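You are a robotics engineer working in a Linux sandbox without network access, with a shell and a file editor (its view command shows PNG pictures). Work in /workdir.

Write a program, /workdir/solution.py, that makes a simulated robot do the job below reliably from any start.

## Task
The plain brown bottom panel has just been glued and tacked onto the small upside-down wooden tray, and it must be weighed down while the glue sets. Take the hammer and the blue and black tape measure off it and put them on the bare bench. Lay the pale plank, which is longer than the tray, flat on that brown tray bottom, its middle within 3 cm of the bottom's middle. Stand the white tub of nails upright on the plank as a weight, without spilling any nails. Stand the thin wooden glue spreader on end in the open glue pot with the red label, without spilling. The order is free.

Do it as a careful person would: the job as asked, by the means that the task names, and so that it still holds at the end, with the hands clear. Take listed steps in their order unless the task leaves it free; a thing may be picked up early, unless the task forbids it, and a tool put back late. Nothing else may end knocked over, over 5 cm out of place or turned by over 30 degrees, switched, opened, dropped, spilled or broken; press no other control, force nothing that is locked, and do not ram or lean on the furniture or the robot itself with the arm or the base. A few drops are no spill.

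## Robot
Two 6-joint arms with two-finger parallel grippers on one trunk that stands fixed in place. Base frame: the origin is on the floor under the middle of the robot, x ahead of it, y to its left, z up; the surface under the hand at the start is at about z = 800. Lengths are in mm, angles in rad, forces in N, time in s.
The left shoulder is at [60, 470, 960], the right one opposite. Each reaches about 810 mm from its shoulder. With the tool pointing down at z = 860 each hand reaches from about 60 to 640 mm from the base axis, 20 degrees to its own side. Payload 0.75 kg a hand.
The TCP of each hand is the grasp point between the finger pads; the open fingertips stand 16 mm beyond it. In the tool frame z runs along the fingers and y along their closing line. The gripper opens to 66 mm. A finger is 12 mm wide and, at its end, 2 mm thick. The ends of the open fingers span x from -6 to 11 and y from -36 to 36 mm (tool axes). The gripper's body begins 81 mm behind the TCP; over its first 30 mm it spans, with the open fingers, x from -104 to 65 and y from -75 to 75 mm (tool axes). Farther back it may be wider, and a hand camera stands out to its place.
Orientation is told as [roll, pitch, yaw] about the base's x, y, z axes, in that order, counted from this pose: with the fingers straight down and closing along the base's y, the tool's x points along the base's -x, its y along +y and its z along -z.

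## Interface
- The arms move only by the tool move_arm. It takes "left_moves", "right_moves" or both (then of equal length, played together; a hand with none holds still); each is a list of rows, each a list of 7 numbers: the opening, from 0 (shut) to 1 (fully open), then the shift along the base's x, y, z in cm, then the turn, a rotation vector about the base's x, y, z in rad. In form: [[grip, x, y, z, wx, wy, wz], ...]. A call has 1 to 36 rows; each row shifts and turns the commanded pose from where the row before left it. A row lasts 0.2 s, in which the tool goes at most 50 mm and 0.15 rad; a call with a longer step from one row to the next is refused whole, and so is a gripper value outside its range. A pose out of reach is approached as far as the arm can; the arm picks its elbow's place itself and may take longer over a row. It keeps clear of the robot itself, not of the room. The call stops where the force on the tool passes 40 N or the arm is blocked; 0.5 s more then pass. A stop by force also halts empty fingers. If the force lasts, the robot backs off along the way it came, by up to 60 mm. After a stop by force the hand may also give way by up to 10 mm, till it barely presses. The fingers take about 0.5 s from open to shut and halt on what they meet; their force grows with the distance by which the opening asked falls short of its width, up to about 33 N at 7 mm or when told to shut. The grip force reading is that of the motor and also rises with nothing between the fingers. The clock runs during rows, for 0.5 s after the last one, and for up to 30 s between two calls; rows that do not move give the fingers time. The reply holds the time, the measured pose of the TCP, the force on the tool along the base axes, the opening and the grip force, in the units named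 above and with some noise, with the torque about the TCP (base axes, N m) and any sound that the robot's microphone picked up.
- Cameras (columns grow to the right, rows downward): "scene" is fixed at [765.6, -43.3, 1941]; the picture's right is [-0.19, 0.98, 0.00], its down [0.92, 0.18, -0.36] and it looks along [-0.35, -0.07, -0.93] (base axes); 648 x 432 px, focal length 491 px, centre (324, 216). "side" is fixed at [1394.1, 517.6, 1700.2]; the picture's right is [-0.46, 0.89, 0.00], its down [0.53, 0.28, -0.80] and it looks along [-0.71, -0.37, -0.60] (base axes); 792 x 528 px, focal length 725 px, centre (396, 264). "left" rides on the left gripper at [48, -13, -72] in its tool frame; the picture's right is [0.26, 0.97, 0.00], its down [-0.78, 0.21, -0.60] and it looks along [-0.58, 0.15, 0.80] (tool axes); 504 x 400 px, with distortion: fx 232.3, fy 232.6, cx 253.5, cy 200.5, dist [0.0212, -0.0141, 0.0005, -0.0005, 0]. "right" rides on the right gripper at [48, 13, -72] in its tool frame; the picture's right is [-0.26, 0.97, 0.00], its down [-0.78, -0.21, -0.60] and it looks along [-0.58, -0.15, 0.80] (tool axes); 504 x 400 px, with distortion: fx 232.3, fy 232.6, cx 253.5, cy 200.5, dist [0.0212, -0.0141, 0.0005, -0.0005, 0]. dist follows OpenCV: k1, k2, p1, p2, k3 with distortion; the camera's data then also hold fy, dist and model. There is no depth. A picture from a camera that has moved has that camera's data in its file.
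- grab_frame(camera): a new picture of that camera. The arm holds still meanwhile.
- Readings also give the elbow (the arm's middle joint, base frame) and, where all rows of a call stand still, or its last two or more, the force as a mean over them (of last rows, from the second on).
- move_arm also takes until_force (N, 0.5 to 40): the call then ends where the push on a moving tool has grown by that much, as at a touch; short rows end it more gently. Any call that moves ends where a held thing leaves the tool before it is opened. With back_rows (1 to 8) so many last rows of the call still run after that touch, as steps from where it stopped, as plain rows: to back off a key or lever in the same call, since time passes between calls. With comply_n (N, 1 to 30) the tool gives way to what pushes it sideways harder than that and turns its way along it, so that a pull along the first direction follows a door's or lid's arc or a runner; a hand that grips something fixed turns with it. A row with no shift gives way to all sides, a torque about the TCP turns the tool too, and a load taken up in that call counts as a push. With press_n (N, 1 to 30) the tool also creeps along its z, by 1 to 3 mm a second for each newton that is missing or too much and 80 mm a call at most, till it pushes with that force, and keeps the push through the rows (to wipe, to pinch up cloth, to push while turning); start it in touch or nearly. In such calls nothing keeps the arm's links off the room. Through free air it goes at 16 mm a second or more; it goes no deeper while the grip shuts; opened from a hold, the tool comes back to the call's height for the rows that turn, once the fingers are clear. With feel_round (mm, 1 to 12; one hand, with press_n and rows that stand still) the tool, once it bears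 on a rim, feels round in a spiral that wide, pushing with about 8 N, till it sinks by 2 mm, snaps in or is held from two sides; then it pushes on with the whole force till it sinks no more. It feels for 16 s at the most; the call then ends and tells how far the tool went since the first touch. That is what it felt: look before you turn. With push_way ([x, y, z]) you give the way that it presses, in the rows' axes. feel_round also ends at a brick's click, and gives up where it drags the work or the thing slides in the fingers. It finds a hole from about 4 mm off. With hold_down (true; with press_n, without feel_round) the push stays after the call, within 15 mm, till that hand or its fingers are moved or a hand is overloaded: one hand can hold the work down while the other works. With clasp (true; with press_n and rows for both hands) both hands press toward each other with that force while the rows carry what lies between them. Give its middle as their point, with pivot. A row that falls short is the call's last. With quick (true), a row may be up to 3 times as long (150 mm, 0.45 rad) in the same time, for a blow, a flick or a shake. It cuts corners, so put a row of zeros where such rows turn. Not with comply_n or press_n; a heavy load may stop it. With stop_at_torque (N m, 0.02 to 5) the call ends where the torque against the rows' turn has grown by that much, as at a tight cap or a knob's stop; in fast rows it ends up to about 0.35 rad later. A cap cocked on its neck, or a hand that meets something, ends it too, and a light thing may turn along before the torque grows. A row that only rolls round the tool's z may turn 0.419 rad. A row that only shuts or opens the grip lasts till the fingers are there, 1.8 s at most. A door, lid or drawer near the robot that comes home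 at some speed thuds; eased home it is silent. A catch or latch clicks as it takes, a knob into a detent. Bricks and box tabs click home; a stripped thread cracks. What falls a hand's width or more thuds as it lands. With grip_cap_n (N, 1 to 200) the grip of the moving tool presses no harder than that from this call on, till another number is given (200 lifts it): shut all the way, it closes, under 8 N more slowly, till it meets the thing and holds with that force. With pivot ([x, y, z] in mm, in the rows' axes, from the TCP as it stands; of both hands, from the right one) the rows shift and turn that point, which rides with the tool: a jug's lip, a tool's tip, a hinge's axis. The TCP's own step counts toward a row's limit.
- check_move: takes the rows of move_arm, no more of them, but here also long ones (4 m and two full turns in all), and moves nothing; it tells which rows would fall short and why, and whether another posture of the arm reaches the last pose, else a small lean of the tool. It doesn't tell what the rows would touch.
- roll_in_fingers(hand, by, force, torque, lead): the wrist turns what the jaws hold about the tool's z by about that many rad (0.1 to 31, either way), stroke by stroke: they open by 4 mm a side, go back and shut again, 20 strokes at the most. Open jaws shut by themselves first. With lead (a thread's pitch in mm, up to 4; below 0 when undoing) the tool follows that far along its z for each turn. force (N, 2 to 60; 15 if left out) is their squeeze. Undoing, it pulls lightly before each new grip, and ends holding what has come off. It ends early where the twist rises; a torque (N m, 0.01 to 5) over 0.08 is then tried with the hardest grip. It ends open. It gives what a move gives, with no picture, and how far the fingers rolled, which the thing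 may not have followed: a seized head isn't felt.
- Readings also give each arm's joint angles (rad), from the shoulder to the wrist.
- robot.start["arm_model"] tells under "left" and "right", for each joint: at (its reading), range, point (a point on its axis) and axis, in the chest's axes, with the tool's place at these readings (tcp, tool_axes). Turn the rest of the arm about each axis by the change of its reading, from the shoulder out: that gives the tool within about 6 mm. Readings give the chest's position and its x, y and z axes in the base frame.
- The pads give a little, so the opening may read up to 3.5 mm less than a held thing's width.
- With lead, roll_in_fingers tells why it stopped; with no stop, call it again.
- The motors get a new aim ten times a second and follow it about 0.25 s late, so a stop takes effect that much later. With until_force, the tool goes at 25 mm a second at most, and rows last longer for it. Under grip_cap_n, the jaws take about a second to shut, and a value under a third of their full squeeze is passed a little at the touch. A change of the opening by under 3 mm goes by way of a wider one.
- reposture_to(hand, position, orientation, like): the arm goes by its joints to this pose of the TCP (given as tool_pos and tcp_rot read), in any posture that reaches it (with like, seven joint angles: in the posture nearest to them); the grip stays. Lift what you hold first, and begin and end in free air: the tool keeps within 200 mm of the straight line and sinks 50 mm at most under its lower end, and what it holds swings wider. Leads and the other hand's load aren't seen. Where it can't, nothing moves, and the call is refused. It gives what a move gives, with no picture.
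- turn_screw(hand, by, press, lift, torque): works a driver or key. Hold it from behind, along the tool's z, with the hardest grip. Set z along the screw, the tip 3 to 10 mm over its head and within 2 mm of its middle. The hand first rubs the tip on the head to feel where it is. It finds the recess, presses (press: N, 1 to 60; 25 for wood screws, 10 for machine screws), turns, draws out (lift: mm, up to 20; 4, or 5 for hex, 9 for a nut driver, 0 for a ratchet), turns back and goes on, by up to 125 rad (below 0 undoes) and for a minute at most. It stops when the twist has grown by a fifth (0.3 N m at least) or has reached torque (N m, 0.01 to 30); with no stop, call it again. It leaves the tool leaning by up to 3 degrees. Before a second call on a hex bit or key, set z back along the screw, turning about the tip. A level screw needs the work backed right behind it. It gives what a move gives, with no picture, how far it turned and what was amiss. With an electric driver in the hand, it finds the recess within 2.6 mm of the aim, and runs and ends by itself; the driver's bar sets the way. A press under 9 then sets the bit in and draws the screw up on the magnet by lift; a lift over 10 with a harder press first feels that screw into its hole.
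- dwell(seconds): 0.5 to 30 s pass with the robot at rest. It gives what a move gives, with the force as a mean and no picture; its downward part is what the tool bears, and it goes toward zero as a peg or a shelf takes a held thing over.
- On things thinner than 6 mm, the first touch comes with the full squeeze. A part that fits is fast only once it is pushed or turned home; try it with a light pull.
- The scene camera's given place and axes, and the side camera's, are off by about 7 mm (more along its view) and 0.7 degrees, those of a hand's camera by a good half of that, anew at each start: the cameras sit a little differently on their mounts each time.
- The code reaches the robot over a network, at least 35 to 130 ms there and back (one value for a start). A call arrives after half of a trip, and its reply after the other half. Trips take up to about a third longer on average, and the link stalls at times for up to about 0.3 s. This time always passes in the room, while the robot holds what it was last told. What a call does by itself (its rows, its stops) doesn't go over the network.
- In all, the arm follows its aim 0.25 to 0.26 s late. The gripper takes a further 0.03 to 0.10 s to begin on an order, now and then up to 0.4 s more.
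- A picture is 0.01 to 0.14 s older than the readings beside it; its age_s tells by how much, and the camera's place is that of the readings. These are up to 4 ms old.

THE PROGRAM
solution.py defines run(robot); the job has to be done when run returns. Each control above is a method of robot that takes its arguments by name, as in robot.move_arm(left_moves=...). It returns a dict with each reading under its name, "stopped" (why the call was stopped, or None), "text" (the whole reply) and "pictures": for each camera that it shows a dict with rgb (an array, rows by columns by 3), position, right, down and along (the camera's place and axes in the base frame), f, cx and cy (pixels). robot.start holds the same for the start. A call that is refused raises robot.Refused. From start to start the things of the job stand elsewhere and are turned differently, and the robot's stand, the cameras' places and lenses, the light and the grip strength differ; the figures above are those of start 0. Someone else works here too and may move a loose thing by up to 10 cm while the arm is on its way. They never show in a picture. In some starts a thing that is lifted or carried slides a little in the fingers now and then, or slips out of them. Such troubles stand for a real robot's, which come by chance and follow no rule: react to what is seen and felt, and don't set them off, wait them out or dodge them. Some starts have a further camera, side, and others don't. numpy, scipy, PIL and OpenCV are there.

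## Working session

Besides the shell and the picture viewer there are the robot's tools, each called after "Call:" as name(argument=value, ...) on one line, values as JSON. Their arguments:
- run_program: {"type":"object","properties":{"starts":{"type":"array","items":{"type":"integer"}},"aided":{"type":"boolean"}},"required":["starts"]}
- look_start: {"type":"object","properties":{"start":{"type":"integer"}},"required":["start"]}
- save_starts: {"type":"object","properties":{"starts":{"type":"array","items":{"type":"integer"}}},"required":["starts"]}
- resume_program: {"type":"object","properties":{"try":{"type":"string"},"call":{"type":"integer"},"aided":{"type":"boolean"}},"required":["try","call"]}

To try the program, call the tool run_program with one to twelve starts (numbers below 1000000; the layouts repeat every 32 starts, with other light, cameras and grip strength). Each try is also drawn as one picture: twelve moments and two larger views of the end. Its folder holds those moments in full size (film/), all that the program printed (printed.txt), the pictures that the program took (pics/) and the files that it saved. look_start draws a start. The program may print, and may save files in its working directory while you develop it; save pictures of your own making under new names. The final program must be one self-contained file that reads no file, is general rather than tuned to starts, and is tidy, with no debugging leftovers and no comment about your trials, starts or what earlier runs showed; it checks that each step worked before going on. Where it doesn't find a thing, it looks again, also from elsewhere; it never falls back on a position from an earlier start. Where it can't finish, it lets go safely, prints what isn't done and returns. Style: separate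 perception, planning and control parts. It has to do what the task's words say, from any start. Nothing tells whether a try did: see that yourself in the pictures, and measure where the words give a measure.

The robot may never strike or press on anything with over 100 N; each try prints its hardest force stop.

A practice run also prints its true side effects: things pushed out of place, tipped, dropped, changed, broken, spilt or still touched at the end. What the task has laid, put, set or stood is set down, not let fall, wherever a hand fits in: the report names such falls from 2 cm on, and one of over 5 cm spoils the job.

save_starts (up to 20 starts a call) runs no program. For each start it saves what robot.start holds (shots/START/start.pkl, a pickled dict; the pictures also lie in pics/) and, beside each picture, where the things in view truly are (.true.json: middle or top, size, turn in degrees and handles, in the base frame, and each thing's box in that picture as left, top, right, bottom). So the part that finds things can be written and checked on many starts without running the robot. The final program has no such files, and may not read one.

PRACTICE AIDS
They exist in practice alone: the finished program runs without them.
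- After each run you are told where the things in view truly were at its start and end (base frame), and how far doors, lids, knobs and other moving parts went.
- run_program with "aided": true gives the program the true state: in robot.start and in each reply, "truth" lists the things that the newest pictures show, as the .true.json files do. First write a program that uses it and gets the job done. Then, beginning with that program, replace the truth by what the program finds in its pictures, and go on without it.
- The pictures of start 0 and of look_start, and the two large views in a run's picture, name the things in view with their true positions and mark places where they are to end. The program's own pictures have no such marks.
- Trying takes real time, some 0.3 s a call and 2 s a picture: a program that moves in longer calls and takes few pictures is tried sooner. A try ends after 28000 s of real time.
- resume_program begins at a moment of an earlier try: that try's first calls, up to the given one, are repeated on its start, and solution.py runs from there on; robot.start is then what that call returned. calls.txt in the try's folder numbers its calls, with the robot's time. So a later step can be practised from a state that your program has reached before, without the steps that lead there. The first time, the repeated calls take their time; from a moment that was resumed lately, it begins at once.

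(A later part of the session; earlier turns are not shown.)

```bash
cd /workdir && ls && wc -l src/*.py solution.py && cat src/a_geom.py src/b_shapes.py
```

```text
pics
runs
shots
solution.py
src
start0
tools
view
   180 src/a_geom.py
   134 src/b_shapes.py
   294 src/c_view.py
   125 src/d_hand_view.py
   210 src/e_world.py
   109 src/f_arm.py
   361 src/g_plan.py
   211 src/h_control.py
   190 src/i_job.py
   113 src/z_debug.py
  1919 solution.py
  3846 total
"""Weigh down a freshly glued tray bottom, and stand the glue spreader in its pot.

The hammer and the tape measure go from the tray to the bare bench, the plank onto the tray,
the nail tub onto the plank and the spreader into the glue pot.

Perception   finds each thing by its colours and fits its outline. All places are given in the
             frame of the scene camera's picture of the bench; the hand cameras are tied into
             that frame by the bench's own texture, which also shows where a hand truly is.
Planning     chooses the arm, the grasp, the place and clear paths from shape models.
Control      moves the soft arms in closed loop, and checks every grasp and every setting down.
Job          looks at the bench, does the next open step, and looks again.

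Lengths are in mm and angles in rad; a pose is a 4 x 4 matrix.
"""
from collections import Counter
from functools import partial
from itertools import islice, product
from typing import Callable, NamedTuple

import cv2
import numpy as np
from scipy import fft
from scipy.ndimage import gaussian_filter
from scipy.optimize import least_squares
from scipy.spatial import ConvexHull
from scipy.spatial.transform import Rotation

# ======================================================================================
# Geometry
# ======================================================================================

X, Y, Z = np.eye(3)
TOOL_DOWN = np.diag([-1.0, 1.0, -1.0])
BENCH = 800.0
STEP_SCALE = np.array([1, 1, 1, 0.004, 0.004, 0.004])


def turn(vector):
    """Rotation matrices of one or many rotation vectors."""
    vector = np.asarray(vector, float)
    return Rotation.from_rotvec(vector.reshape(-1, 3)).as_matrix().reshape(*vector.shape, 3)


def about(axis, angle):
    return turn(np.multiply.outer(angle, axis))


def frame(rotation=np.eye(3), origin=(0.0, 0.0, 0.0)):
    """One or many poses from rotations and origins."""
    rotation, origin = np.asarray(rotation), np.asarray(origin)
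    pose = np.zeros((*np.broadcast_shapes(rotation.shape[:-2], origin.shape[:-1]), 4, 4))
    pose[..., :3, :3], pose[..., :3, 3], pose[..., 3, 3] = rotation, origin, 1
    return pose


def shift(vector):
    return frame(origin=vector)


def raised(poses, height):
    return shift(height * Z) @ poses


def backed(poses, distance):
    return poses @ shift(-distance * Z)


def inverse(pose):
    rotation = np.swapaxes(pose[..., :3, :3], -1, -2)
    return frame(rotation, -(rotation @ pose[..., :3, 3:])[..., 0])


def apply(pose, points):
    """A list of points, carried by one pose or by each of many."""
    return np.asarray(points, float) @ np.swapaxes(pose[..., :3, :3], -1, -2) + pose[..., None, :3, 3]


def difference(start, end):
    """The shift and the turn, in base axes, that lead from one pose to another."""
    rotation = end[..., :3, :3] @ np.swapaxes(start[..., :3, :3], -1, -2)
    vector = Rotation.from_matrix(rotation.reshape(-1, 3, 3)).as_rotvec().reshape(rotation.shape[:-1])
    return np.concatenate([end[..., :3, 3] - start[..., :3, 3], vector], -1)


def moved(pose, step):
    """A pose shifted, and turned about its own origin, in base axes."""
    step = np.asarray(step, float)
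    return frame(turn(step[..., 3:]) @ pose[..., :3, :3], pose[..., :3, 3] + step[..., :3])


def blend(start, end, count):
    """Poses along the straight way from start to end, both included."""
    return moved(start, np.outer(np.linspace(0, 1, count), difference(start, end)))


def heading(pose):
    return np.arctan2(pose[..., 1, 0], pose[..., 0, 0])


def wrapped(angle, period=2 * np.pi):
    return (angle + period / 2) % period - period / 2


def length(vectors):
    return np.linalg.norm(vectors, axis=-1)


def ramp(values, zero, one):
    return np.clip((values - zero) / (one - zero), 0, 1)


def box(x, y, z):
    return np.array(list(product(x, y, z)), float)


def circle(radius, height, count=36):
    angles = np.linspace(0, 2 * np.pi, count, endpoint=False)
    return np.c_[radius * np.cos(angles), radius * np.sin(angles), np.full(count, float(height))]


def rectangle(half_x, half_y, height):
    return np.array([(half_x * i, half_y * j, height) for i, j in ((1, 1), (-1, 1), (-1, -1), (1, -1))], float)


def patch(x, y, height, step=4.0):
    """Points that cover a level rectangle."""
    x, y = (np.linspace(low, high, int(round((high - low) / step)) + 1) for low, high in (x, y))
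    return box(x, y, [height])


def band(half_x, half_y, height, width):
    """Points that cover a level strip round a rectangle."""
    points = patch((-half_x - width, half_x + width), (-half_y - width, half_y + width), height)
    return points[(np.abs(points[:, 0]) >= half_x) | (np.abs(points[:, 1]) >= half_y)]


def ring(inner, outer, height):
    points = patch((-outer, outer), (-outer, outer), height, 3.0)
    radius = length(points[:, :2])
    return points[(radius >= inner) & (radius <= outer)]


class Solid:
    """A convex body."""

    def __init__(self, corners, planes=None):
        self.corners = np.asarray(corners, float)
        self.planes = np.unique(ConvexHull(corners).equations.round(4), axis=0) if planes is None else planes
        self.low, self.high = self.corners.min(0), self.corners.max(0)

    def at(self, pose):
        return Solid(apply(pose, self.corners), self.planes @ inverse(pose))

    def distance(self, points):
        """About how far points lie outside the body; below zero inside it."""
        points = np.asarray(points, float)
        result = length(np.maximum(np.maximum(self.low - points, points - self.high), 0))
        near = result < 40
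        faces = (points[near] @ self.planes[:, :3].T + self.planes[:, 3]).max(-1)
        result[near] = np.where(result[near] > 0, np.maximum(faces, result[near]), faces)
        return result

    def hides(self, points, eye, margin):
        """Whether the body, grown by the margin, stands between each point and the eye."""
        depth = points @ self.planes[:, :3].T + self.planes[:, 3] - margin
        slope = (eye - points) @ self.planes[:, :3].T
        crossing = -depth / np.where(np.abs(slope) < 1e-9, 1e-9, slope)
        enters = np.where(slope < 0, crossing, 0).max(1)
        leaves = np.where(slope >= 0, crossing, 1).min(1)
        return np.maximum(enters, 0) < np.minimum(leaves, 1)

    def skin(self, step):
        """Points spread along the body's edges and over its faces."""
        points = []
        for triangle in self.corners[ConvexHull(self.corners).simplices]:
            count = int(length(triangle - np.roll(triangle, 1, 0)).max() / step * 2) + 1
            weights = [(i, j, count - i - j) for i in range(count + 1) for j in range(count + 1 - i)]
            points.append(np.array(weights) @ triangle / count)
        points = np.concatenate([self.corners, *points])
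        return points[np.unique(np.round(points / step), axis=0, return_index=True)[1]]
from a_geom import *


# ======================================================================================
# Models of the things and of the gripper
# ======================================================================================

class Shape:
    """A kind of thing as it rests. Its origin lies in its foot, x runs along it and z up.

    bodies    convex parts
    marks     (look, points, weight): how level parts of it and of its surroundings look
    period    the turn about z after which it looks the same; 0 if it is round
    rims      closed lines that show as edges from above
    labels    marks on its sides
    """

    def __init__(self, name, bodies, marks, period, rims=(), labels=()):
        self.name, self.marks, self.period, self.rims, self.labels = name, marks, period, rims, labels
        self.bodies = [Solid(corners) for corners in bodies]
        self.corners = np.concatenate(bodies)
        self.skin = np.concatenate([body.skin(16) for body in self.bodies])
        self.middle = (self.corners.min(0) + self.corners.max(0)) / 2
        self.height = self.corners[:, 2].max()
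        self.radius = length(self.corners[:, :2]).max()


class Thing:
    """A shape in a pose."""

    def __init__(self, shape, pose):
        self.shape, self.pose = shape, pose
        self.name = shape.name
        self.place = pose[:3, 3]
        self.bodies = [body.at(pose) for body in shape.bodies]
        self.middle = apply(pose, [shape.middle])[0]
        self.top = max(body.high[2] for body in self.bodies)

    @property
    def skin(self):
        return apply(self.pose, self.shape.skin)

    def apart(self, other):
        """How far the thing is from where another one of its kind is, turning counted in."""
        turned = wrapped(heading(other.pose) - heading(self.pose), self.shape.period) if self.shape.period else 0
        return length(other.middle - self.middle) + abs(turned) * length(self.shape.corners - self.shape.middle).max() / 2

    def overlaps(self, other):
        return self.covers(other.skin, 3).any()

    def covers(self, points, margin=0.0):
        """Whether points lie over or under the thing's bounding rectangle."""
        local = apply(inverse(self.pose), points)[..., :2]
        corners = self.shape.corners[:, :2]
        return ((local > corners.min(0) - margin) & (local < corners.max(0) + margin)).all(-1)


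def extruded(outline, axis, low, high):
    return np.concatenate([np.insert(np.array(outline, float), axis, end, axis=1) for end in (low, high)])


def hammer_shape(side):
    head = [(-10.5, -40), (10.5, -40), (10.5, 22), (1.5, 56), (-1.5, 56), (-10.5, 22)]
    handle = [(-13.5, 7), (-8, 1), (8, 1), (13.5, 7), (13.5, 16), (8, 22), (-8, 22), (-13.5, 16)]
    mirror = np.array([1, side, 1])
    return Shape('hammer', [extruded(head, 2, 1, 22) * mirror, extruded(handle, 0, 11, 208)], [
        ('steel', patch((-6, 6), (-34, 34), 22) * mirror, 0.7),
        ('steel', patch((20, 200), (-9, 9), 22), -0.6),
        ('steel', patch((-32, -22), (-34, 34), 12), -0.6),
        ('brown', patch((160, 202), (-8, 8), 22), 0.3)], 2 * np.pi)


TAPE_OUTLINE = [(-34, 0), (34, 0)] + [(34 * np.cos(a), 33 + 34 * np.sin(a)) for a in np.linspace(0, np.pi, 11)]
TUB_RIM, TUB_WALL, TUB_SLOPE = 72.0, 67.5, 0.22
POT_FLOOR = 5.0
SPREADER_TIP = np.array([103.5, 0, 4.5])

TRAY = Shape('tray', [box((-118.5, 118.5), (-75.5, 75.5), (0, 52))], [
    ('brown', patch((-112, 112), (-69, 69), 52), 1.2),
    ('brown', band(136, 93, 26, 12), -1.8)], np.pi, [rectangle(118.5, 75.5, 52)])
PLANK = Shape('plank', [box((-171.5, 171.5), (-27, 27), (0, 20))], [
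    ('pale', patch((-166, 166), (-21, 21), 20), 1.0),
    ('pale', band(177, 33, 20, 8), -1.0)], np.pi, [rectangle(171.5, 27, 20)])
HAMMERS = [hammer_shape(1), hammer_shape(-1)]
TAPE = Shape('tape measure', [extruded(TAPE_OUTLINE, 1, -17, 17)], [
    ('black', patch((-28, 28), (-12, 12), 45), 0.9),
    ('blue', patch((-28, 28), (-18, 18), 45), 0.5),
    ('black', band(44, 34, 33, 8), -1.0)], np.pi)
TUB = Shape('nail tub', [np.r_[circle(55, 0), circle(TUB_RIM, 51), circle(TUB_RIM, 54)]], [
    ('grey', ring(0, 68, 54), 0.7),
    ('rough', ring(0, 32, 22), 0.3),
    ('grey', ring(82, 92, 54), -0.8)], 0, [circle(TUB_RIM, 53)])
POT = Shape('glue pot', [np.r_[circle(34.5, 0), circle(35.5, 116)]], [
    ('grey', ring(0, 30, 116), 0.6),
    ('line', circle(34.5, 116, 72), 1.2),
    ('line', ring(39, 44, 116), -0.6),
    ('line', ring(0, 30, 116), -0.6),
    ('rough', ring(0, 18, 116), -0.3)], 0, [circle(35, 116)],
    [('red', np.concatenate([circle(37.5, height) for height in range(20, 100, 8)]), 0.5)])
SPREADER = Shape('glue spreader', [extruded(
    [(-103.5, -7), (58, -8.5), (80, -9), (103.5, -3), (103.5, 3), (80, 9), (58, 8.5), (-103.5, 7)], 2, 1, 8)], [
    ('ridge', patch((-96, 96), (-3, 3), 7, 3), 1.0),
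    ('ridge', patch((-96, 96), (11, 17), 4, 3), -0.5),
    ('ridge', patch((-96, 96), (-17, -11), 4, 3), -0.5),
    ('whiter', patch((66, 96), (-3, 3), 8, 3), 0.7),
    ('whiter', patch((-96, 40), (-3, 3), 8, 3), -0.7),
    ('black', band(104, 8, 0, 10), -1.5),
    ('odd', band(114, 20, 0, 12), -1.2)], 2 * np.pi)
SPREADER_IN_POT = Shape('glue spreader', [np.r_[circle(32, POT.height, 12), circle(72, 210, 12)]], [], 0)
SHAPES = {'tray': [TRAY], 'plank': [PLANK], 'nail tub': [TUB], 'tape measure': [TAPE],
          'hammer': HAMMERS, 'glue pot': [POT], 'glue spreader': [SPREADER]}

FULL_OPENING = 66.0
FINGERTIPS, PADS = np.array([(3.4, 0, 16), (3.4, 0, 10)])
FINGER = Solid(np.r_[box((-1.5, 8.3), (0, 2.1), [16]), box((-20, 19), (5, 25), [-36])])
FINGER_ROOT = Solid(np.r_[box((-20, 19), (5, 25), [-36]), box((-24, 31), (3, 25), (-44, -58)),
                          box((-22, 22), (3, 24), [-81])])
PALM = [Solid(box((-28, 35), (-75, 75), (-105, -81))), Solid(box((-30, 30), (-30, 30), (-200, -105))),
        Solid(box((35, 65), (-28, 28), (-100, -66))), Solid(box((-106, -30), (-24, 24), (-140, -90)))]


def finger_bodies(opening):
    """The two fingers in the tool's frame."""
    sides = [frame(np.diag([1.0, side, 1.0]), side * opening / 2 * Y) for side in (1, -1)]
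    return [body.at(side) for side in sides for body in (FINGER, FINGER_ROOT)]


FINGER_SKIN = np.r_[FINGER.skin(7), FINGER_ROOT.skin(14)]
PALM_SKIN = np.concatenate([body.skin(20) for body in PALM])
FURNITURE = [Solid(box((200, 1700), (-1300, 1300), (700, BENCH))), Solid(box((-200, 203), (-640, 640), (700, 835)))]


def finger_skin(opening):
    return np.concatenate([(FINGER_SKIN + opening / 2 * Y) * (1, side, 1) for side in (1, -1)])
```

Call:
run_program(starts=[80,82,83,84,85,90,97,79], aided=true)

```text
start 80: the program ran to its end; ended at 535 s after 289 calls; force stops 0; side effects: none; picture: runs/017_start80/film.png
truly, at the start (base frame, mm): tape measure middle [460.0, -67.0, 885.0], turned 90.0 degrees; concrete bench top [930.0, 10.0, 800.0], turned 90.0 degrees; hammer middle [535.0, -55.0, 863.0], turned 90.0 degrees; plank middle [278.0, 21.0, 810.0], turned 90.0 degrees; tray bottom middle [510.0, -7.0, 849.0], turned 90.0 degrees; nail tub middle [531.0, 219.0, 827.0], turned 164.0 degrees; glue spreader middle [506.0, 453.0, 805.0], turned -125.0 degrees; glue pot top [380.0, 304.0, 804.0], turned -156.0 degrees; glue pot middle [380.0, 304.0, 858.0], turned -156.0 degrees; tray frame middle [510.0, -7.0, 823.0], turned 90.0 degrees; glue pot lid middle [650.0, 400.0, 805.0], turned 90.0 degrees
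truly, at the end (base frame, mm): tape measure middle [471.0, -245.0, 833.0], turned 90.0 degrees; concrete bench top [930.0, 10.0, 800.0], turned 90.0 degrees; hammer middle [387.0, 56.0, 811.0], turned 90.0 degrees; plank middle [509.0, -9.0, 862.0], turned 83.0 degrees; tray bottom middle [510.0, -8.0, 849.0], turned 90.0 degrees; nail tub middle [509.0, -6.0, 899.0], turned 144.0 degrees; glue spreader middle [391.0, 291.0, 898.0], turned -52.0 degrees; glue pot top [380.0, 304.0, 804.0], turned -156.0 degrees; sanding block middle [310.0, -620.0, 815.0], turned 98.0 degrees; timber block middle [350.0, 750.0, 822.0], turned 95.0 degrees; short slat middle [300.0, -1000.0, 806.0], turned 86.0 degrees
t460 Setback: not where it was: glue spreader
t535 cpu 159 calls 290

start 82: the program ran to its end; ended at 526 s after 298 calls; force stops 0; side effects: none; picture: runs/017_start82/film.png
truly, at the start (base frame, mm): tape measure middle [460.0, -154.0, 885.0], turned 90.0 degrees; concrete bench top [930.0, 60.0, 800.0], turned 90.0 degrees; hammer middle [535.0, -142.0, 863.0], turned 90.0 degrees; plank middle [325.0, -76.0, 810.0], turned 90.0 degrees; tray bottom middle [510.0, -94.0, 849.0], turned 90.0 degrees; nail tub middle [560.0, 186.0, 827.0], turned -99.0 degrees; glue spreader middle [339.0, 458.0, 805.0], turned 171.0 degrees; glue pot top [349.0, 197.0, 804.0], turned -171.0 degrees; glue pot middle [349.0, 197.0, 858.0], turned -171.0 degrees; sanding block middle [310.0, -570.0, 815.0], turned 98.0 degrees; tray frame middle [480.0, -635.0, 823.0], turned 94.0 degrees; long slat middle [445.0, -910.0, 806.0], turned 88.0 degrees; short slat middle [300.0, -950.0, 806.0], turned 86.0 degrees; short slat middle [370.0, -955.0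, 806.0], turned 93.0 degrees; long slat middle [520.0, -915.0, 806.0], turned 92.0 degrees; tray frame middle [510.0, -94.0, 823.0], turned 90.0 degrees
truly, at the end (base frame, mm): tape measure middle [546.0, -334.0, 833.0], turned 90.0 degrees; concrete bench top [930.0, 60.0, 800.0], turned 90.0 degrees; hammer middle [426.0, -376.0, 811.0], turned 86.0 degrees; plank middle [509.0, -93.0, 862.0], turned 90.0 degrees; tray bottom middle [509.0, -95.0, 849.0], turned 90.0 degrees; nail tub middle [510.0, -98.0, 899.0], turned -90.0 degrees; glue spreader middle [355.0, 182.0, 898.0], turned -65.0 degrees; glue pot top [349.0, 197.0, 804.0], turned -171.0 degrees; sanding block middle [310.0, -570.0, 815.0], turned 98.0 degrees; short slat middle [300.0, -950.0, 806.0], turned 86.0 degrees
t242 Setback: the plank slipped out of the fingers
t525 cpu 163 calls 299

start 83: the program ran to its end; ended at 620 s after 304 calls; force stops 0; side effects: none; picture: runs/017_start83/film.png
truly, at the start (base frame, mm): tape measure middle [456.0, -259.0, 885.0], turned 86.0 degrees; concrete bench top [930.0, 10.0, 800.0], turned 90.0 degrees; hammer middle [535.0, -261.0, 863.0], turned 90.0 degrees; plank middle [376.0, -154.0, 810.0], turned 90.0 degrees; tray bottom middle [510.0, -213.0, 849.0], turned 90.0 degrees; nail tub middle [544.0, 43.0, 827.0], turned 71.0 degrees; glue spreader middle [496.0, 282.0, 805.0], turned 92.0 degrees; glue pot top [285.0, 26.0, 804.0], turned -124.0 degrees; glue pot middle [285.0, 26.0, 858.0], turned -124.0 degrees; tray frame middle [510.0, -213.0, 823.0], turned 90.0 degrees
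truly, at the end (base frame, mm): tape measure middle [374.0, -416.0, 833.0], turned 87.0 degrees; concrete bench top [930.0, 10.0, 800.0], turned 90.0 degrees; hammer middle [621.0, -598.0, 811.0], turned 107.0 degrees; plank middle [507.0, -214.0, 862.0], turned 89.0 degrees; tray bottom middle [510.0, -213.0, 849.0], turned 90.0 degrees; nail tub middle [506.0, -216.0, 899.0], turned 80.0 degrees; glue spreader middle [263.0, 33.0, 906.0], turned 158.0 degrees; glue pot top [285.0, 26.0, 804.0], turned -124.0 degrees; timber block middle [350.0, 750.0, 822.0], turned 95.0 degrees; sanding block middle [310.0, -620.0, 815.0], turned 98.0 degrees; short slat middle [300.0, -1000.0, 806.0], turned 86.0 degrees; short slat middle [370.0, -1005.0, 806.0], turned 93.0 degrees
t192 Setback: the hammer slipped out of the fingers
t499 Setback: the glue spreader slipped out of the fingers
t620 cpu 180 calls 305

start 84: the program ran to its end; ended at 413 s after 221 calls; force stops 0; side effects: none; picture: runs/017_start84/film.png
truly, at the start (base frame, mm): tape measure middle [450.0, -133.0, 885.0], turned 93.0 degrees; concrete bench top [930.0, 60.0, 800.0], turned 90.0 degrees; hammer middle [535.0, -114.0, 863.0], turned 90.0 degrees; plank middle [286.0, -109.0, 810.0], turned 90.0 degrees; tray bottom middle [510.0, -66.0, 849.0], turned 90.0 degrees; nail tub middle [575.0, 198.0, 827.0], turned -168.0 degrees; glue spreader middle [301.0, 348.0, 805.0], turned 158.0 degrees; glue pot top [269.0, 226.0, 804.0], turned 113.0 degrees; glue pot middle [269.0, 226.0, 858.0], turned 113.0 degrees; tray frame middle [510.0, -66.0, 823.0], turned 90.0 degrees; glue pot lid middle [650.0, 450.0, 805.0], turned 90.0 degrees
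truly, at the end (base frame, mm): tape measure middle [537.0, -349.0, 833.0], turned 94.0 degrees; hammer middle [393.0, -359.0, 811.0], turned 83.0 degrees; plank middle [511.0, -66.0, 862.0], turned 89.0 degrees; tray bottom middle [510.0, -67.0, 849.0], turned 90.0 degrees; nail tub middle [503.0, -56.0, 899.0], turned -178.0 degrees; glue spreader middle [272.0, 210.0, 898.0], turned -75.0 degrees; glue pot top [269.0, 226.0, 804.0], turned 113.0 degrees; sanding block middle [310.0, -570.0, 815.0], turned 98.0 degrees; short slat middle [300.0, -950.0, 806.0], turned 86.0 degrees; short slat middle [370.0, -955.0, 806.0], turned 93.0 degrees
t413 cpu 134 calls 222

start 85: the program ran to its end; ended at 573 s after 313 calls; force stops 2, the hardest at 42 N; side effects: none; picture: runs/017_start85/film.png
truly, at the start (base frame, mm): tape measure middle [460.0, -80.0, 885.0], turned 90.0 degrees; concrete bench top [930.0, 60.0, 800.0], turned 90.0 degrees; hammer middle [535.0, -68.0, 863.0], turned 90.0 degrees; plank middle [274.0, -79.0, 810.0], turned 90.0 degrees; tray bottom middle [510.0, -20.0, 849.0], turned 90.0 degrees; nail tub middle [489.0, 216.0, 827.0], turned -152.0 degrees; glue spreader middle [454.0, 455.0, 805.0], turned 141.0 degrees; glue pot top [284.0, 224.0, 804.0], turned -38.0 degrees; glue pot middle [284.0, 224.0, 858.0], turned -38.0 degrees; tray frame middle [480.0, -635.0, 823.0], turned 94.0 degrees; sanding block middle [310.0, -570.0, 815.0], turned 98.0 degrees; long slat middle [445.0, -910.0, 806.0], turned 88.0 degrees; short slat middle [370.0, -955.0, 806.0], turned 93.0 degrees; short slat middle [300.0, -950.0, 806.0], turned 86.0 degrees; long slat middle [520.0, -915.0, 806.0], turned 92.0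 degrees; dry leaf middle [655.0, -572.0, 803.0], turned 33.0 degrees
truly, at the end (base frame, mm): tape measure middle [426.0, -217.0, 833.0], turned 91.0 degrees; concrete bench top [930.0, 60.0, 800.0], turned 90.0 degrees; hammer middle [529.0, -351.0, 811.0], turned 80.0 degrees; plank middle [507.0, -21.0, 862.0], turned 90.0 degrees; tray bottom middle [510.0, -20.0, 849.0], turned 90.0 degrees; nail tub middle [505.0, -18.0, 899.0], turned -141.0 degrees; glue spreader middle [299.0, 218.0, 898.0], turned -29.0 degrees; glue pot top [284.0, 224.0, 804.0], turned -38.0 degrees; short slat middle [300.0, -950.0, 806.0], turned 86.0 degrees; sanding block middle [310.0, -570.0, 815.0], turned 98.0 degrees; short slat middle [370.0, -955.0, 806.0], turned 93.0 degrees
t120 Setback: the right arm stopped in row 4 (right hand): the force on the tool passed its limit at 40 N (the readings are from after the stop); the commanded pose is now the measured one
t132 Setback: the right arm stopped in row 2 (right hand): the force on the tool passed its limit at 42 N (the readings are from after the stop); the commanded pose is now the measured one
t324 Setback: the plank slipped out of the fingers
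t325 Setback: the right arm stopped in row 1 (right hand): the held thing left the tool; the commanded pose is now the measured one
t573 cpu 172 calls 314

start 90: the program ran to its end; ended at 554 s after 316 calls; force stops 3, the hardest at 40 N; side effects: none; picture: runs/017_start90/film.png
truly, at the start (base frame, mm): tape measure middle [510.0, -107.0, 885.0], turned 90.0 degrees; concrete bench top [980.0, 60.0, 800.0], turned 90.0 degrees; hammer middle [585.0, -95.0, 863.0], turned 90.0 degrees; plank middle [405.0, -178.0, 810.0], turned 90.0 degrees; tray bottom middle [560.0, -47.0, 849.0], turned 90.0 degrees; nail tub middle [605.0, 185.0, 827.0], turned -105.0 degrees; glue spreader middle [412.0, 475.0, 805.0], turned -137.0 degrees; glue pot top [405.0, 328.0, 804.0], turned -18.0 degrees; glue pot middle [405.0, 328.0, 858.0], turned -18.0 degrees; tray frame middle [560.0, -47.0, 823.0], turned 90.0 degrees; dry leaf middle [668.0, -380.0, 805.0], turned 26.0 degrees; sanding block middle [360.0, -570.0, 815.0], turned 98.0 degrees
truly, at the end (base frame, mm): tape measure middle [570.0, -344.0, 833.0], turned 90.0 degrees; concrete bench top [980.0, 60.0, 800.0], turned 90.0 degrees; hammer middle [420.0, 129.0, 811.0], turned 84.0 degrees; plank middle [559.0, -58.0, 862.0], turned 96.0 degrees; tray bottom middle [560.0, -48.0, 849.0], turned 90.0 degrees; nail tub middle [555.0, -49.0, 899.0], turned 162.0 degrees; glue spreader middle [397.0, 310.0, 906.0], turned -109.0 degrees; glue pot top [405.0, 328.0, 804.0], turned -17.0 degrees; sanding block middle [360.0, -570.0, 815.0], turned 98.0 degrees; short slat middle [350.0, -950.0, 806.0], turned 86.0 degrees
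t186 Setback: the left arm stopped in row 5 (left hand): the force on the tool passed its limit at 40 N (the readings are from after the stop); the commanded pose is now the measured one
t192 Setback: the left arm stopped in row 2 (left hand): the force on the tool passed its limit at 40 N (the readings are from after the stop); the commanded pose is now the measured one
t197 Setback: the left arm stopped in row 4 (left hand): the force on the tool passed its limit at 40 N (the readings are from after the stop); the commanded pose is now the measured one
t329 Setback: the left hand fell short of its aim
t481 Setback: not where it was: glue spreader
t554 cpu 182 calls 317

start 97: the program ran to its end; ended at 480 s after 253 calls; force stops 7, the hardest at 40 N; side effects: none; picture: runs/017_start97/film.png
truly, at the start (base frame, mm): tape measure middle [535.0, -100.0, 885.0], turned 90.0 degrees; concrete bench top [930.0, 10.0, 800.0], turned 90.0 degrees; hammer middle [611.0, -88.0, 863.0], turned 90.0 degrees; plank middle [319.0, -13.0, 810.0], turned 90.0 degrees; tray bottom middle [585.0, -40.0, 849.0], turned 90.0 degrees; nail tub middle [622.0, 215.0, 827.0], turned 73.0 degrees; glue spreader middle [420.0, 425.0, 805.0], turned 144.0 degrees; sanding block middle [310.0, -620.0, 815.0], turned 98.0 degrees; tray frame middle [480.0, -685.0, 823.0], turned 94.0 degrees; glue pot middle [418.0, 250.0, 858.0], turned 18.0 degrees; long slat middle [445.0, -960.0, 806.0], turned 88.0 degrees; short slat middle [300.0, -1000.0, 806.0], turned 86.0 degrees; dry leaf middle [655.0, -622.0, 803.0], turned 33.0 degrees; short slat middle [370.0, -1005.0, 806.0], turned 93.0 degrees; long slat middle [520.0, -965.0, 806.0], turned 92.0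 degrees; dry leaf middle [692.0, -558.0, 805.0], turned -61.0 degrees
truly, at the end (base frame, mm): tape measure middle [514.0, -278.0, 833.0], turned 91.0 degrees; concrete bench top [930.0, 10.0, 800.0], turned 90.0 degrees; hammer middle [353.0, -370.0, 811.0], turned 63.0 degrees; plank middle [584.0, -55.0, 862.0], turned 76.0 degrees; tray bottom middle [585.0, -40.0, 849.0], turned 90.0 degrees; nail tub middle [589.0, -35.0, 899.0], turned 116.0 degrees; glue spreader middle [428.0, 234.0, 905.0], turned -58.0 degrees; timber block middle [350.0, 750.0, 822.0], turned 95.0 degrees; sanding block middle [310.0, -620.0, 815.0], turned 98.0 degrees; short slat middle [300.0, -1000.0, 806.0], turned 86.0 degrees
truly, parts that move: pincers handle turns from 0 (shut) to 32 (open) degrees: 25 at the start, 25 to 25 on the way, 25 at the end
t187 Setback: the right arm stopped in row 5 (right hand): the force on the tool passed its limit at 40 N (the readings are from after the stop); the commanded pose is now the measured one
t194 Setback: the right arm stopped in row 5 (right hand): the force on the tool passed its limit at 40 N (the readings are from after the stop); the commanded pose is now the measured one
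t199 Setback: the right arm stopped in row 2 (right hand): the force on the tool passed its limit at 40 N (the readings are from after the stop); the commanded pose is now the measured one
t206 Setback: the right arm stopped in row 5 (right hand): the force on the tool passed its limit at 40 N (the readings are from after the stop); the commanded pose is now the measured one
t212 Setback: the right arm stopped in row 4 (right hand): the force on the tool passed its limit at 40 N (the readings are from after the stop); the commanded pose is now the measured one
t212 Setback: the place for the hammer cannot be made sure of
t219 Setback: the right arm stopped in row 2 (right hand): the force on the tool passed its limit at 40 N (the readings are from after the stop); the commanded pose is now the measured one
t226 Setback: the right arm stopped in row 4 (right hand): the force on the tool passed its limit at 40 N (the readings are from after the stop); the commanded pose is now the measured one
t480 cpu 146 calls 254

start 79: the program ran to its end; ended at 575 s after 282 calls; force stops 0; side effects: none; picture: runs/017_start79/film.png
truly, at the start (base frame, mm): tape measure middle [510.0, -176.0, 885.0], turned 90.0 degrees; concrete bench top [980.0, 60.0, 800.0], turned 90.0 degrees; hammer middle [585.0, -164.0, 863.0], turned 90.0 degrees; plank middle [330.0, -156.0, 810.0], turned 90.0 degrees; tray bottom middle [560.0, -116.0, 849.0], turned 90.0 degrees; nail tub middle [609.0, 106.0, 827.0], turned -152.0 degrees; glue spreader middle [506.0, 379.0, 805.0], turned -89.0 degrees; glue pot top [335.0, 197.0, 804.0], turned -116.0 degrees; glue pot middle [335.0, 197.0, 858.0], turned -116.0 degrees; sanding block middle [360.0, -570.0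, 815.0], turned 98.0 degrees; tray frame middle [530.0, -635.0, 823.0], turned 94.0 degrees; short slat middle [350.0, -950.0, 806.0], turned 86.0 degrees; short slat middle [420.0, -955.0, 806.0], turned 93.0 degrees; long slat middle [495.0, -910.0, 806.0], turned 88.0 degrees; tray frame middle [560.0, -116.0, 823.0], turned 90.0 degrees; long slat middle [570.0, -915.0, 806.0], turned 92.0 degrees
truly, at the end (base frame, mm): tape measure middle [427.0, -198.0, 833.0], turned 92.0 degrees; concrete bench top [980.0, 60.0, 800.0], turned 90.0 degrees; hammer middle [453.0, -407.0, 811.0], turned 60.0 degrees; plank middle [552.0, -119.0, 862.0], turned -77.0 degrees; tray bottom middle [560.0, -117.0, 849.0], turned 90.0 degrees; nail tub middle [550.0, -119.0, 899.0], turned 167.0 degrees; glue spreader middle [325.0, 184.0, 898.0], turned -132.0 degrees; glue pot top [335.0, 197.0, 804.0], turned -116.0 degrees; timber block middle [400.0, 800.0, 822.0], turned 95.0 degrees; short slat middle [350.0, -950.0, 806.0], turned 86.0 degrees; sanding block middle [360.0, -570.0, 815.0], turned 98.0 degrees
t574 cpu 181 calls 283
```

```bash
cd /workdir && cat src/h_control.py src/i_job.py
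```

```text
from g_plan import *


# ======================================================================================
# Control
# ======================================================================================

class Setback(Exception):
    """A step went otherwise than planned."""


class Stop(Setback):
    """The arm stopped short of its aim."""


class Rig:
    """The robot's two hands and its scene camera."""

    def __init__(self, robot, world):
        self.robot, self.world, self.readings = robot, world, robot.start
        self.hands = {side: Hand(self, side) for side in ('left', 'right')}

    def picture(self, camera):
        return View(self.robot.grab_frame(camera=camera)['pictures'][camera])

    def scene(self):
        view = self.picture('scene')
        for hand in self.hands.values():
            view.block(hand.bodies(), 10)
        return view


class Hand:
    """One arm with its gripper and its camera. Poses are true ones, unless they are called readings."""

    FAST, SLOW = 34.0, 9.0

    def __init__(self, rig, side):
        self.rig, self.world, self.side = rig, rig.world, side
        self.arm = Arm(rig.robot.start, side)
        self.planner = Planner(self.arm, rig.world)
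        self.mount = self.given_mount = inverse(self.reading) @ View(rig.robot.start['pictures'][side]).pose
        self.mount_known = False
        self.grip = 1.0
        self.load = self.first_sight = None

    def read(self, name):
        return np.asarray(self.rig.readings[f'{self.side}_{name}'], float)

    @property
    def reading(self):
        return frame(Rotation.from_euler('xyz', self.read('tcp_rot')).as_matrix() @ TOOL_DOWN, self.read('tool_pos'))

    @property
    def pose(self):
        return self.arm.true(self.reading)

    @property
    def opening(self):
        return float(self.read('opening'))

    def bodies(self):
        joints = self.arm.links(self.arm.joints(self.pose))[1]
        cube = box(*[(-32, 32)] * 3)
        links = [Solid(np.r_[start + cube, end + cube]) for start, end in (joints[1:3], joints[2:4])]
        return links + [body.at(self.pose) for body in PALM + finger_bodies(self.opening)]

    def hold(self, load):
        """Note what the hand holds, in the tool's frame, and keep the world up to date with it."""
        self.load = load
        if load:
            self.world.things[load.name] = Thing(load.shape, self.pose @ load.pose)

    def send(self, steps):
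        """Play steps of the tool with the present grip."""
        rows = [[float(self.grip), *map(float, step[:3] / 10), *map(float, step[3:])] for step in steps]
        for first in range(0, len(rows), 36):
            self.rig.readings = self.rig.robot.move_arm(**{f'{self.side}_moves': rows[first:first + 36]})
            if self.load and self.opening < HANDLING[self.load.shape].width[0]:
                name, self.load = self.load.name, None
                self.world.drop(name)
                raise Setback(f'the {name} slipped out of the fingers')
            self.hold(self.load)
            if self.rig.readings['stopped']:
                raise Stop(f"the {self.side} arm {self.rig.readings['stopped']}")

    def move(self, leg, speed):
        """Go along a leg at a speed in mm a row, gently at its ends and where the arm is stretched."""
        readings = self.arm.reading(leg.path(self.arm, self.pose))
        steps = difference(readings[:-1], readings[1:])
        speeds = np.interp(self.arm.stretch(readings[1:]), (510, 570), (speed, 7))
        clock = np.r_[0, np.cumsum(np.maximum(length(steps[:, :3]), 280 * length(steps[:, 3:])) / speeds + 1e-9)]
        count = int(clock[-1]) + (3 if clock[-1] > 2 else 1)
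        paces = np.minimum(np.minimum(np.arange(count), np.arange(count)[::-1]) + 1, 2.5)
        places = np.interp(np.r_[0, np.cumsum(paces)] / paces.sum() * clock[-1], clock, np.arange(len(clock)))
        index = np.minimum(places.astype(int), len(steps) - 1)
        poses = moved(readings[index], steps[index] * (places - index)[:, None])
        self.send(difference(poses[:-1], poses[1:]))

    def miss(self, pose):
        miss = difference(self.pose, pose)
        return max(length(miss[:3]), 80 * length(miss[3:]))

    def settle(self, pose, tolerance, tries=3):
        """Make up for the soft joints' lag till the tool is within a tolerance of a pose."""
        for _ in range(tries):
            if self.miss(pose) > tolerance:
                self.move(Leg(pose), self.SLOW)
        if self.miss(pose) > 4 * tolerance + 5:
            raise Stop(f'the {self.side} hand fell short of its aim')

    def follow(self, route, speed):
        for leg in route:
            self.move(leg, speed)
            self.settle(leg.end, 6, 1)

    def rest(self):
        self.send(np.zeros((2, 6)))

    def set_opening(self, opening):
        self.grip = opening / FULL_OPENING
        self.rest()

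    def look(self):
        """Take a picture, find from the bench in it where the hand truly is, and return the view."""
        view = self.rig.picture(self.side)
        reading = view.pose @ inverse(self.given_mount)
        if not self.mount_known and self.opening > FULL_OPENING - 2:
            mount = locate_mount(view, self.given_mount, self.opening)
            if mount is not None:
                self.mount, self.mount_known = mount, True
        tool = self.arm.true(reading)
        view.pose = tool @ self.mount
        view.block([body.at(tool) for body in finger_bodies(self.opening + bool(self.load))], 2)
        covariance = self.world.map.locate(view, self.world.bodies(), np.clip(3 * self.arm.doubt(reading), 18, 75))
        if covariance is not None:
            tool = view.pose @ inverse(self.mount)
            lever = np.eye(6)
            lever[:3, 3:] = np.cross(tool[:3, 3] - view.eye, np.eye(3))
            unsure = np.diag((STEP_SCALE * (0 if self.mount_known else 4)) ** 2)
            self.arm.learn(reading, tool, lever @ covariance @ lever.T + unsure)
            view.pose = self.arm.true(reading) @ self.mount
        view.range = 550 * min(1, 4 / self.arm.doubt(reading))
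        if self.load:
            self.world.things[self.load.name] = Thing(self.load.shape, self.arm.true(reading) @ self.load.pose)
        return view

    def travel(self, pose):
        """Take the empty hand to a pose in free air."""
        route = self.planner.route(self.pose, pose, self.opening)
        if route is None:
            raise Setback(f'no clear way for the {self.side} hand')
        self.follow(route, self.FAST)

    def park(self):
        """Take the empty hand to where it hides nothing of the bench."""
        parked = station(self.side, *PARKED)
        route = self.planner.route(self.pose, parked, self.opening) if self.world.things else None
        self.follow(route or self.planner.escape(self.pose, parked), self.FAST)
        self.grip = 1.0

    def go_in(self, pose):
        """From just before a grasp, bring the open fingers round a thing."""
        for distance in (16, 6):
            self.move(Leg(backed(pose, distance)), self.SLOW)
        self.settle(pose, 1.5, 2)

    def take(self, thing, grasp):
        """Shut the fingers on a thing, and check by their opening that they have it."""
        handling = HANDLING[thing.shape]
        self.set_opening(0)
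        if not handling.width[0] < self.opening < handling.width[1]:
            self.let_go(handling)
            raise Setback(f'the fingers missed the {thing.name}')
        self.hold(Thing(thing.shape, inverse(aligned(thing.shape, grasp))))
        self.first_sight = self.look() if thing.shape is SPREADER else None

    def check_hold(self, view):
        """Make sure that the spreader, which has to go into a narrow mouth, still sits as it was taken."""
        if self.first_sight and has_swung(self.first_sight, view, self.mount, self.load.pose):
            self.first_sight = None
            raise Setback('the glue spreader has swung in the fingers')

    def rise_to(self, height):
        """Go straight up, aiming beyond the height by what the arm lags at this reach."""
        if height > self.pose[2, 3] + 3:
            lifted = self.planner.highest(self.pose, height - self.pose[2, 3])
            self.move(Leg(raised(lifted, 0.04 * length((lifted[:3, 3] - self.arm.shoulder)[:2]))), self.SLOW)
            self.settle(lifted, 6, 2)

    def lower(self, pose):
        """Bring the load down to where the tool has this pose, and on till the load is borne."""
        for height in (16, 9):
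            self.move(Leg(raised(pose, height)), self.SLOW)
        stalls = 0
        for _ in range(20):
            before = self.pose[2, 3]
            self.send([-3 * np.r_[Z, 0, 0, 0]])
            stalls = stalls + 1 if before - self.pose[2, 3] < 1.2 else 0
            if stalls == 2:
                self.send([5 * np.r_[Z, 0, 0, 0]])
                return
        raise Setback(f'nothing bears the {self.load.name}')

    def let_go(self, handling, retreat=0.0):
        """Open the fingers and draw the hand back from between the things."""
        self.load = None
        self.set_opening(handling.opening)
        clear = backed(self.pose, handling.standoff + retreat)
        self.move(Leg(clear), 1.5 * self.SLOW)
        self.settle(clear, 5, 1)
from h_control import *


# ======================================================================================
# The job
# ======================================================================================

class Job:
    """Looks at the bench, does the next open step, and looks again."""

    MOST_TRIES = 7

    def __init__(self, robot):
        self.robot, self.world = robot, World()
        self.rig = Rig(robot, self.world)
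        self.hands = list(self.rig.hands.values())
        self.tries, self.searches = Counter(), Counter()

    def run(self):
        for hand in self.hands:
            self.attempt(hand, hand.park)
        while True:
            self.survey()
            name, plan = self.next_move()
            if plan is None:
                break
            self.tries[name] += 1
            hand = self.rig.hands[plan.side]
            self.attempt(hand, self.transfer, hand, name, plan)
        for words in self.undone():
            print('Not done, or not seen to be done:', words)

    def undone(self):
        world = self.world
        steps = [('the tape measure onto the bare bench', world.lies_aside('tape measure')),
                 ('the hammer onto the bare bench', world.lies_aside('hammer')),
                 ('the plank onto the middle of the tray', world.plank_laid()),
                 ('the nail tub onto the plank', world.plank_laid() and world.tub_stands()),
                 ('the glue spreader into the pot', world.spreader_stands())]
        return [words for words, done in steps if not done]

    def open_moves(self):
        """What could be moved now, and to what goal, in the order of the job."""
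        world, tools = self.world, ('tape measure', 'hammer')
        if world.knows('tray'):
            yield from ((name, aside_goal) for name in tools if not world.lies_aside(name))
            if world.plank_laid():
                if not world.tub_stands():
                    yield 'nail tub', tub_goal
            elif world.knows('plank') and not any(world.offset(name, 'tray') is not None for name in tools):
                if 'nail tub' in world.things and tub_in_the_way(world):
                    yield 'nail tub', aside_goal
                else:
                    yield 'plank', plank_goal
        if world.knows('glue pot') and not world.spreader_stands():
            yield 'glue spreader', pot_goal

    def next_move(self):
        for name, goal_for in self.open_moves():
            if self.world.knows(name) and self.tries[name] < self.MOST_TRIES:
                plan = plan_step([hand.planner for hand in self.hands], self.world.things[name], goal_for)
                if plan:
                    return name, plan
        return None, None

    def survey(self):
        """Bring the world up to date from the scene camera, and from nearby for things that have to be sought."""
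        world, scene = self.world, self.rig.scene()
        reach = 220 if world.things else np.inf
        world.check_pot(scene)
        world.track(SHAPES, [scene], SHAPES)
        sought = [name for name in SHAPES if not world.knows(name) and self.searches[name] < self.MOST_TRIES]
        self.searches.update(sought)
        world.find(sought, [scene], reach)
        world.chart(scene)
        views = [scene]
        for lookouts in LOOKOUTS:
            if sought:
                for hand in self.hands:
                    self.attempt(hand, self.tour, hand, lookouts, views)
                world.find(sought, views, reach)
                world.chart(scene)
                sought = [name for name in sought if not world.knows(name)]

    def tour(self, hand, lookouts, views):
        for lookout in lookouts:
            hand.travel(station(hand.side, *lookout))
            views.append(hand.look())
        hand.park()

    def attempt(self, hand, action, *arguments):
        """Do something with a hand. After a setback, leave the hand empty and parked."""
        for step in (partial(action, *arguments), partial(self.recover, hand), partial(self.give_up, hand)):
            try:
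                return step()
            except (Setback, self.robot.Refused) as reason:
                print('Setback:', reason)

    def recover(self, hand):
        """Put a load aside on the bare bench, and park."""
        hand.rest()
        if hand.load:
            self.deliver(hand, aside_goal)
        else:
            hand.rise_to(hand.pose[2, 3] + 60)
        hand.park()

    def give_up(self, hand):
        """Set a load down where it is, and park."""
        if hand.load:
            hand.lower(raised(hand.pose, -self.world.height_above_ground(self.world.things[hand.load.name])))
            hand.let_go(HANDLING[hand.load.shape])
        hand.park()

    def transfer(self, hand, name, plan):
        self.approach(hand, name, plan.grasp)
        hand.take(self.world.things[name], plan.grasp)
        self.deliver(hand, plan.goal)
        hand.park()

    def approach(self, hand, name, grasp):
        """Bring the fingers round a thing, looking on the way whether everything is still in its place."""
        things, handling = self.world.things, HANDLING[self.world.things[name].shape]
        before = backed(things[name].pose @ grasp, handling.standoff)
        for pose in (hand.planner.highest(before, 90), before):
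            hand.travel(pose)
            changed = self.changes([hand.look(), self.rig.scene()], [name])
            if changed:
                raise Setback(f"not where it was: {', '.join(changed)}")
        hand.set_opening(handling.opening)
        hand.settle(backed(things[name].pose @ grasp, handling.standoff - 16), 2.5)
        self.check_close_up(hand, name)
        hand.go_in(things[name].pose @ grasp)
        self.check_close_up(hand, name)

    def check_close_up(self, hand, name):
        """With the hand close over a thing and hiding much of it, give way only if it shows in another place."""
        world, thing = self.world, self.world.things[name]
        world.track([name], [hand.look(), self.rig.scene()])
        world.lost.discard(name)
        if thing.apart(world.things[name]) > 12:
            hand.let_go(HANDLING[thing.shape])
            raise Setback(f'not where it was: {name}')

    def changes(self, views, watched, held=None):
        """Follow the things in new views; returns those that have moved, and the watched ones that are lost."""
        world = self.world
        before = {name: thing for name, thing in world.things.items() if name != held}
        world.track(before, views, watched)
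        return [name for name, thing in before.items()
                if (name in watched and name in world.lost) or thing.apart(world.things[name]) > 15]

    def deliver(self, hand, goal_for):
        """Set the load down at its goal, and let go of it."""
        goal, placed = self.carry(hand, goal_for)
        pose = placed.pose @ inverse(hand.load.pose)
        hand.settle(raised(pose, goal.hover), 2.5)
        hand.lower(pose)
        self.world.put(placed)
        hand.let_go(HANDLING[placed.shape], goal.retreat)

    def carry(self, hand, goal_for):
        """Lift the load, take it to above its goal and make sure of both from there. Returns the goal and the place."""
        world, name = self.world, hand.load.name
        height = hand.pose[2, 3] + LIFT
        for _ in range(5):
            try:
                hand.rise_to(height)
                goal = goal_for(world, world.things[name], hand.arm)
                delivery = hand.planner.delivery(hand.pose, hand.load, goal)
                if delivery is None:
                    raise Setback(f'no clear way for the {name}')
                placed, route = delivery
                hand.follow(route, HANDLING[placed.shape].speed)
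            except Stop as reason:
                print('Setback:', reason)
                height, placed = max(height, hand.pose[2, 3] + 10), None
            views = [hand.look(), self.rig.scene()]
            changed = self.changes(views, goal.on if placed else (), name)
            if placed and not world.knows(*goal.on):
                break
            if placed and not changed:
                if goal.on:
                    hand.check_hold(views[0])
                return goal, placed
        raise Setback(f'the place for the {name} cannot be made sure of')


def run(robot):
    Job(robot).run()
```

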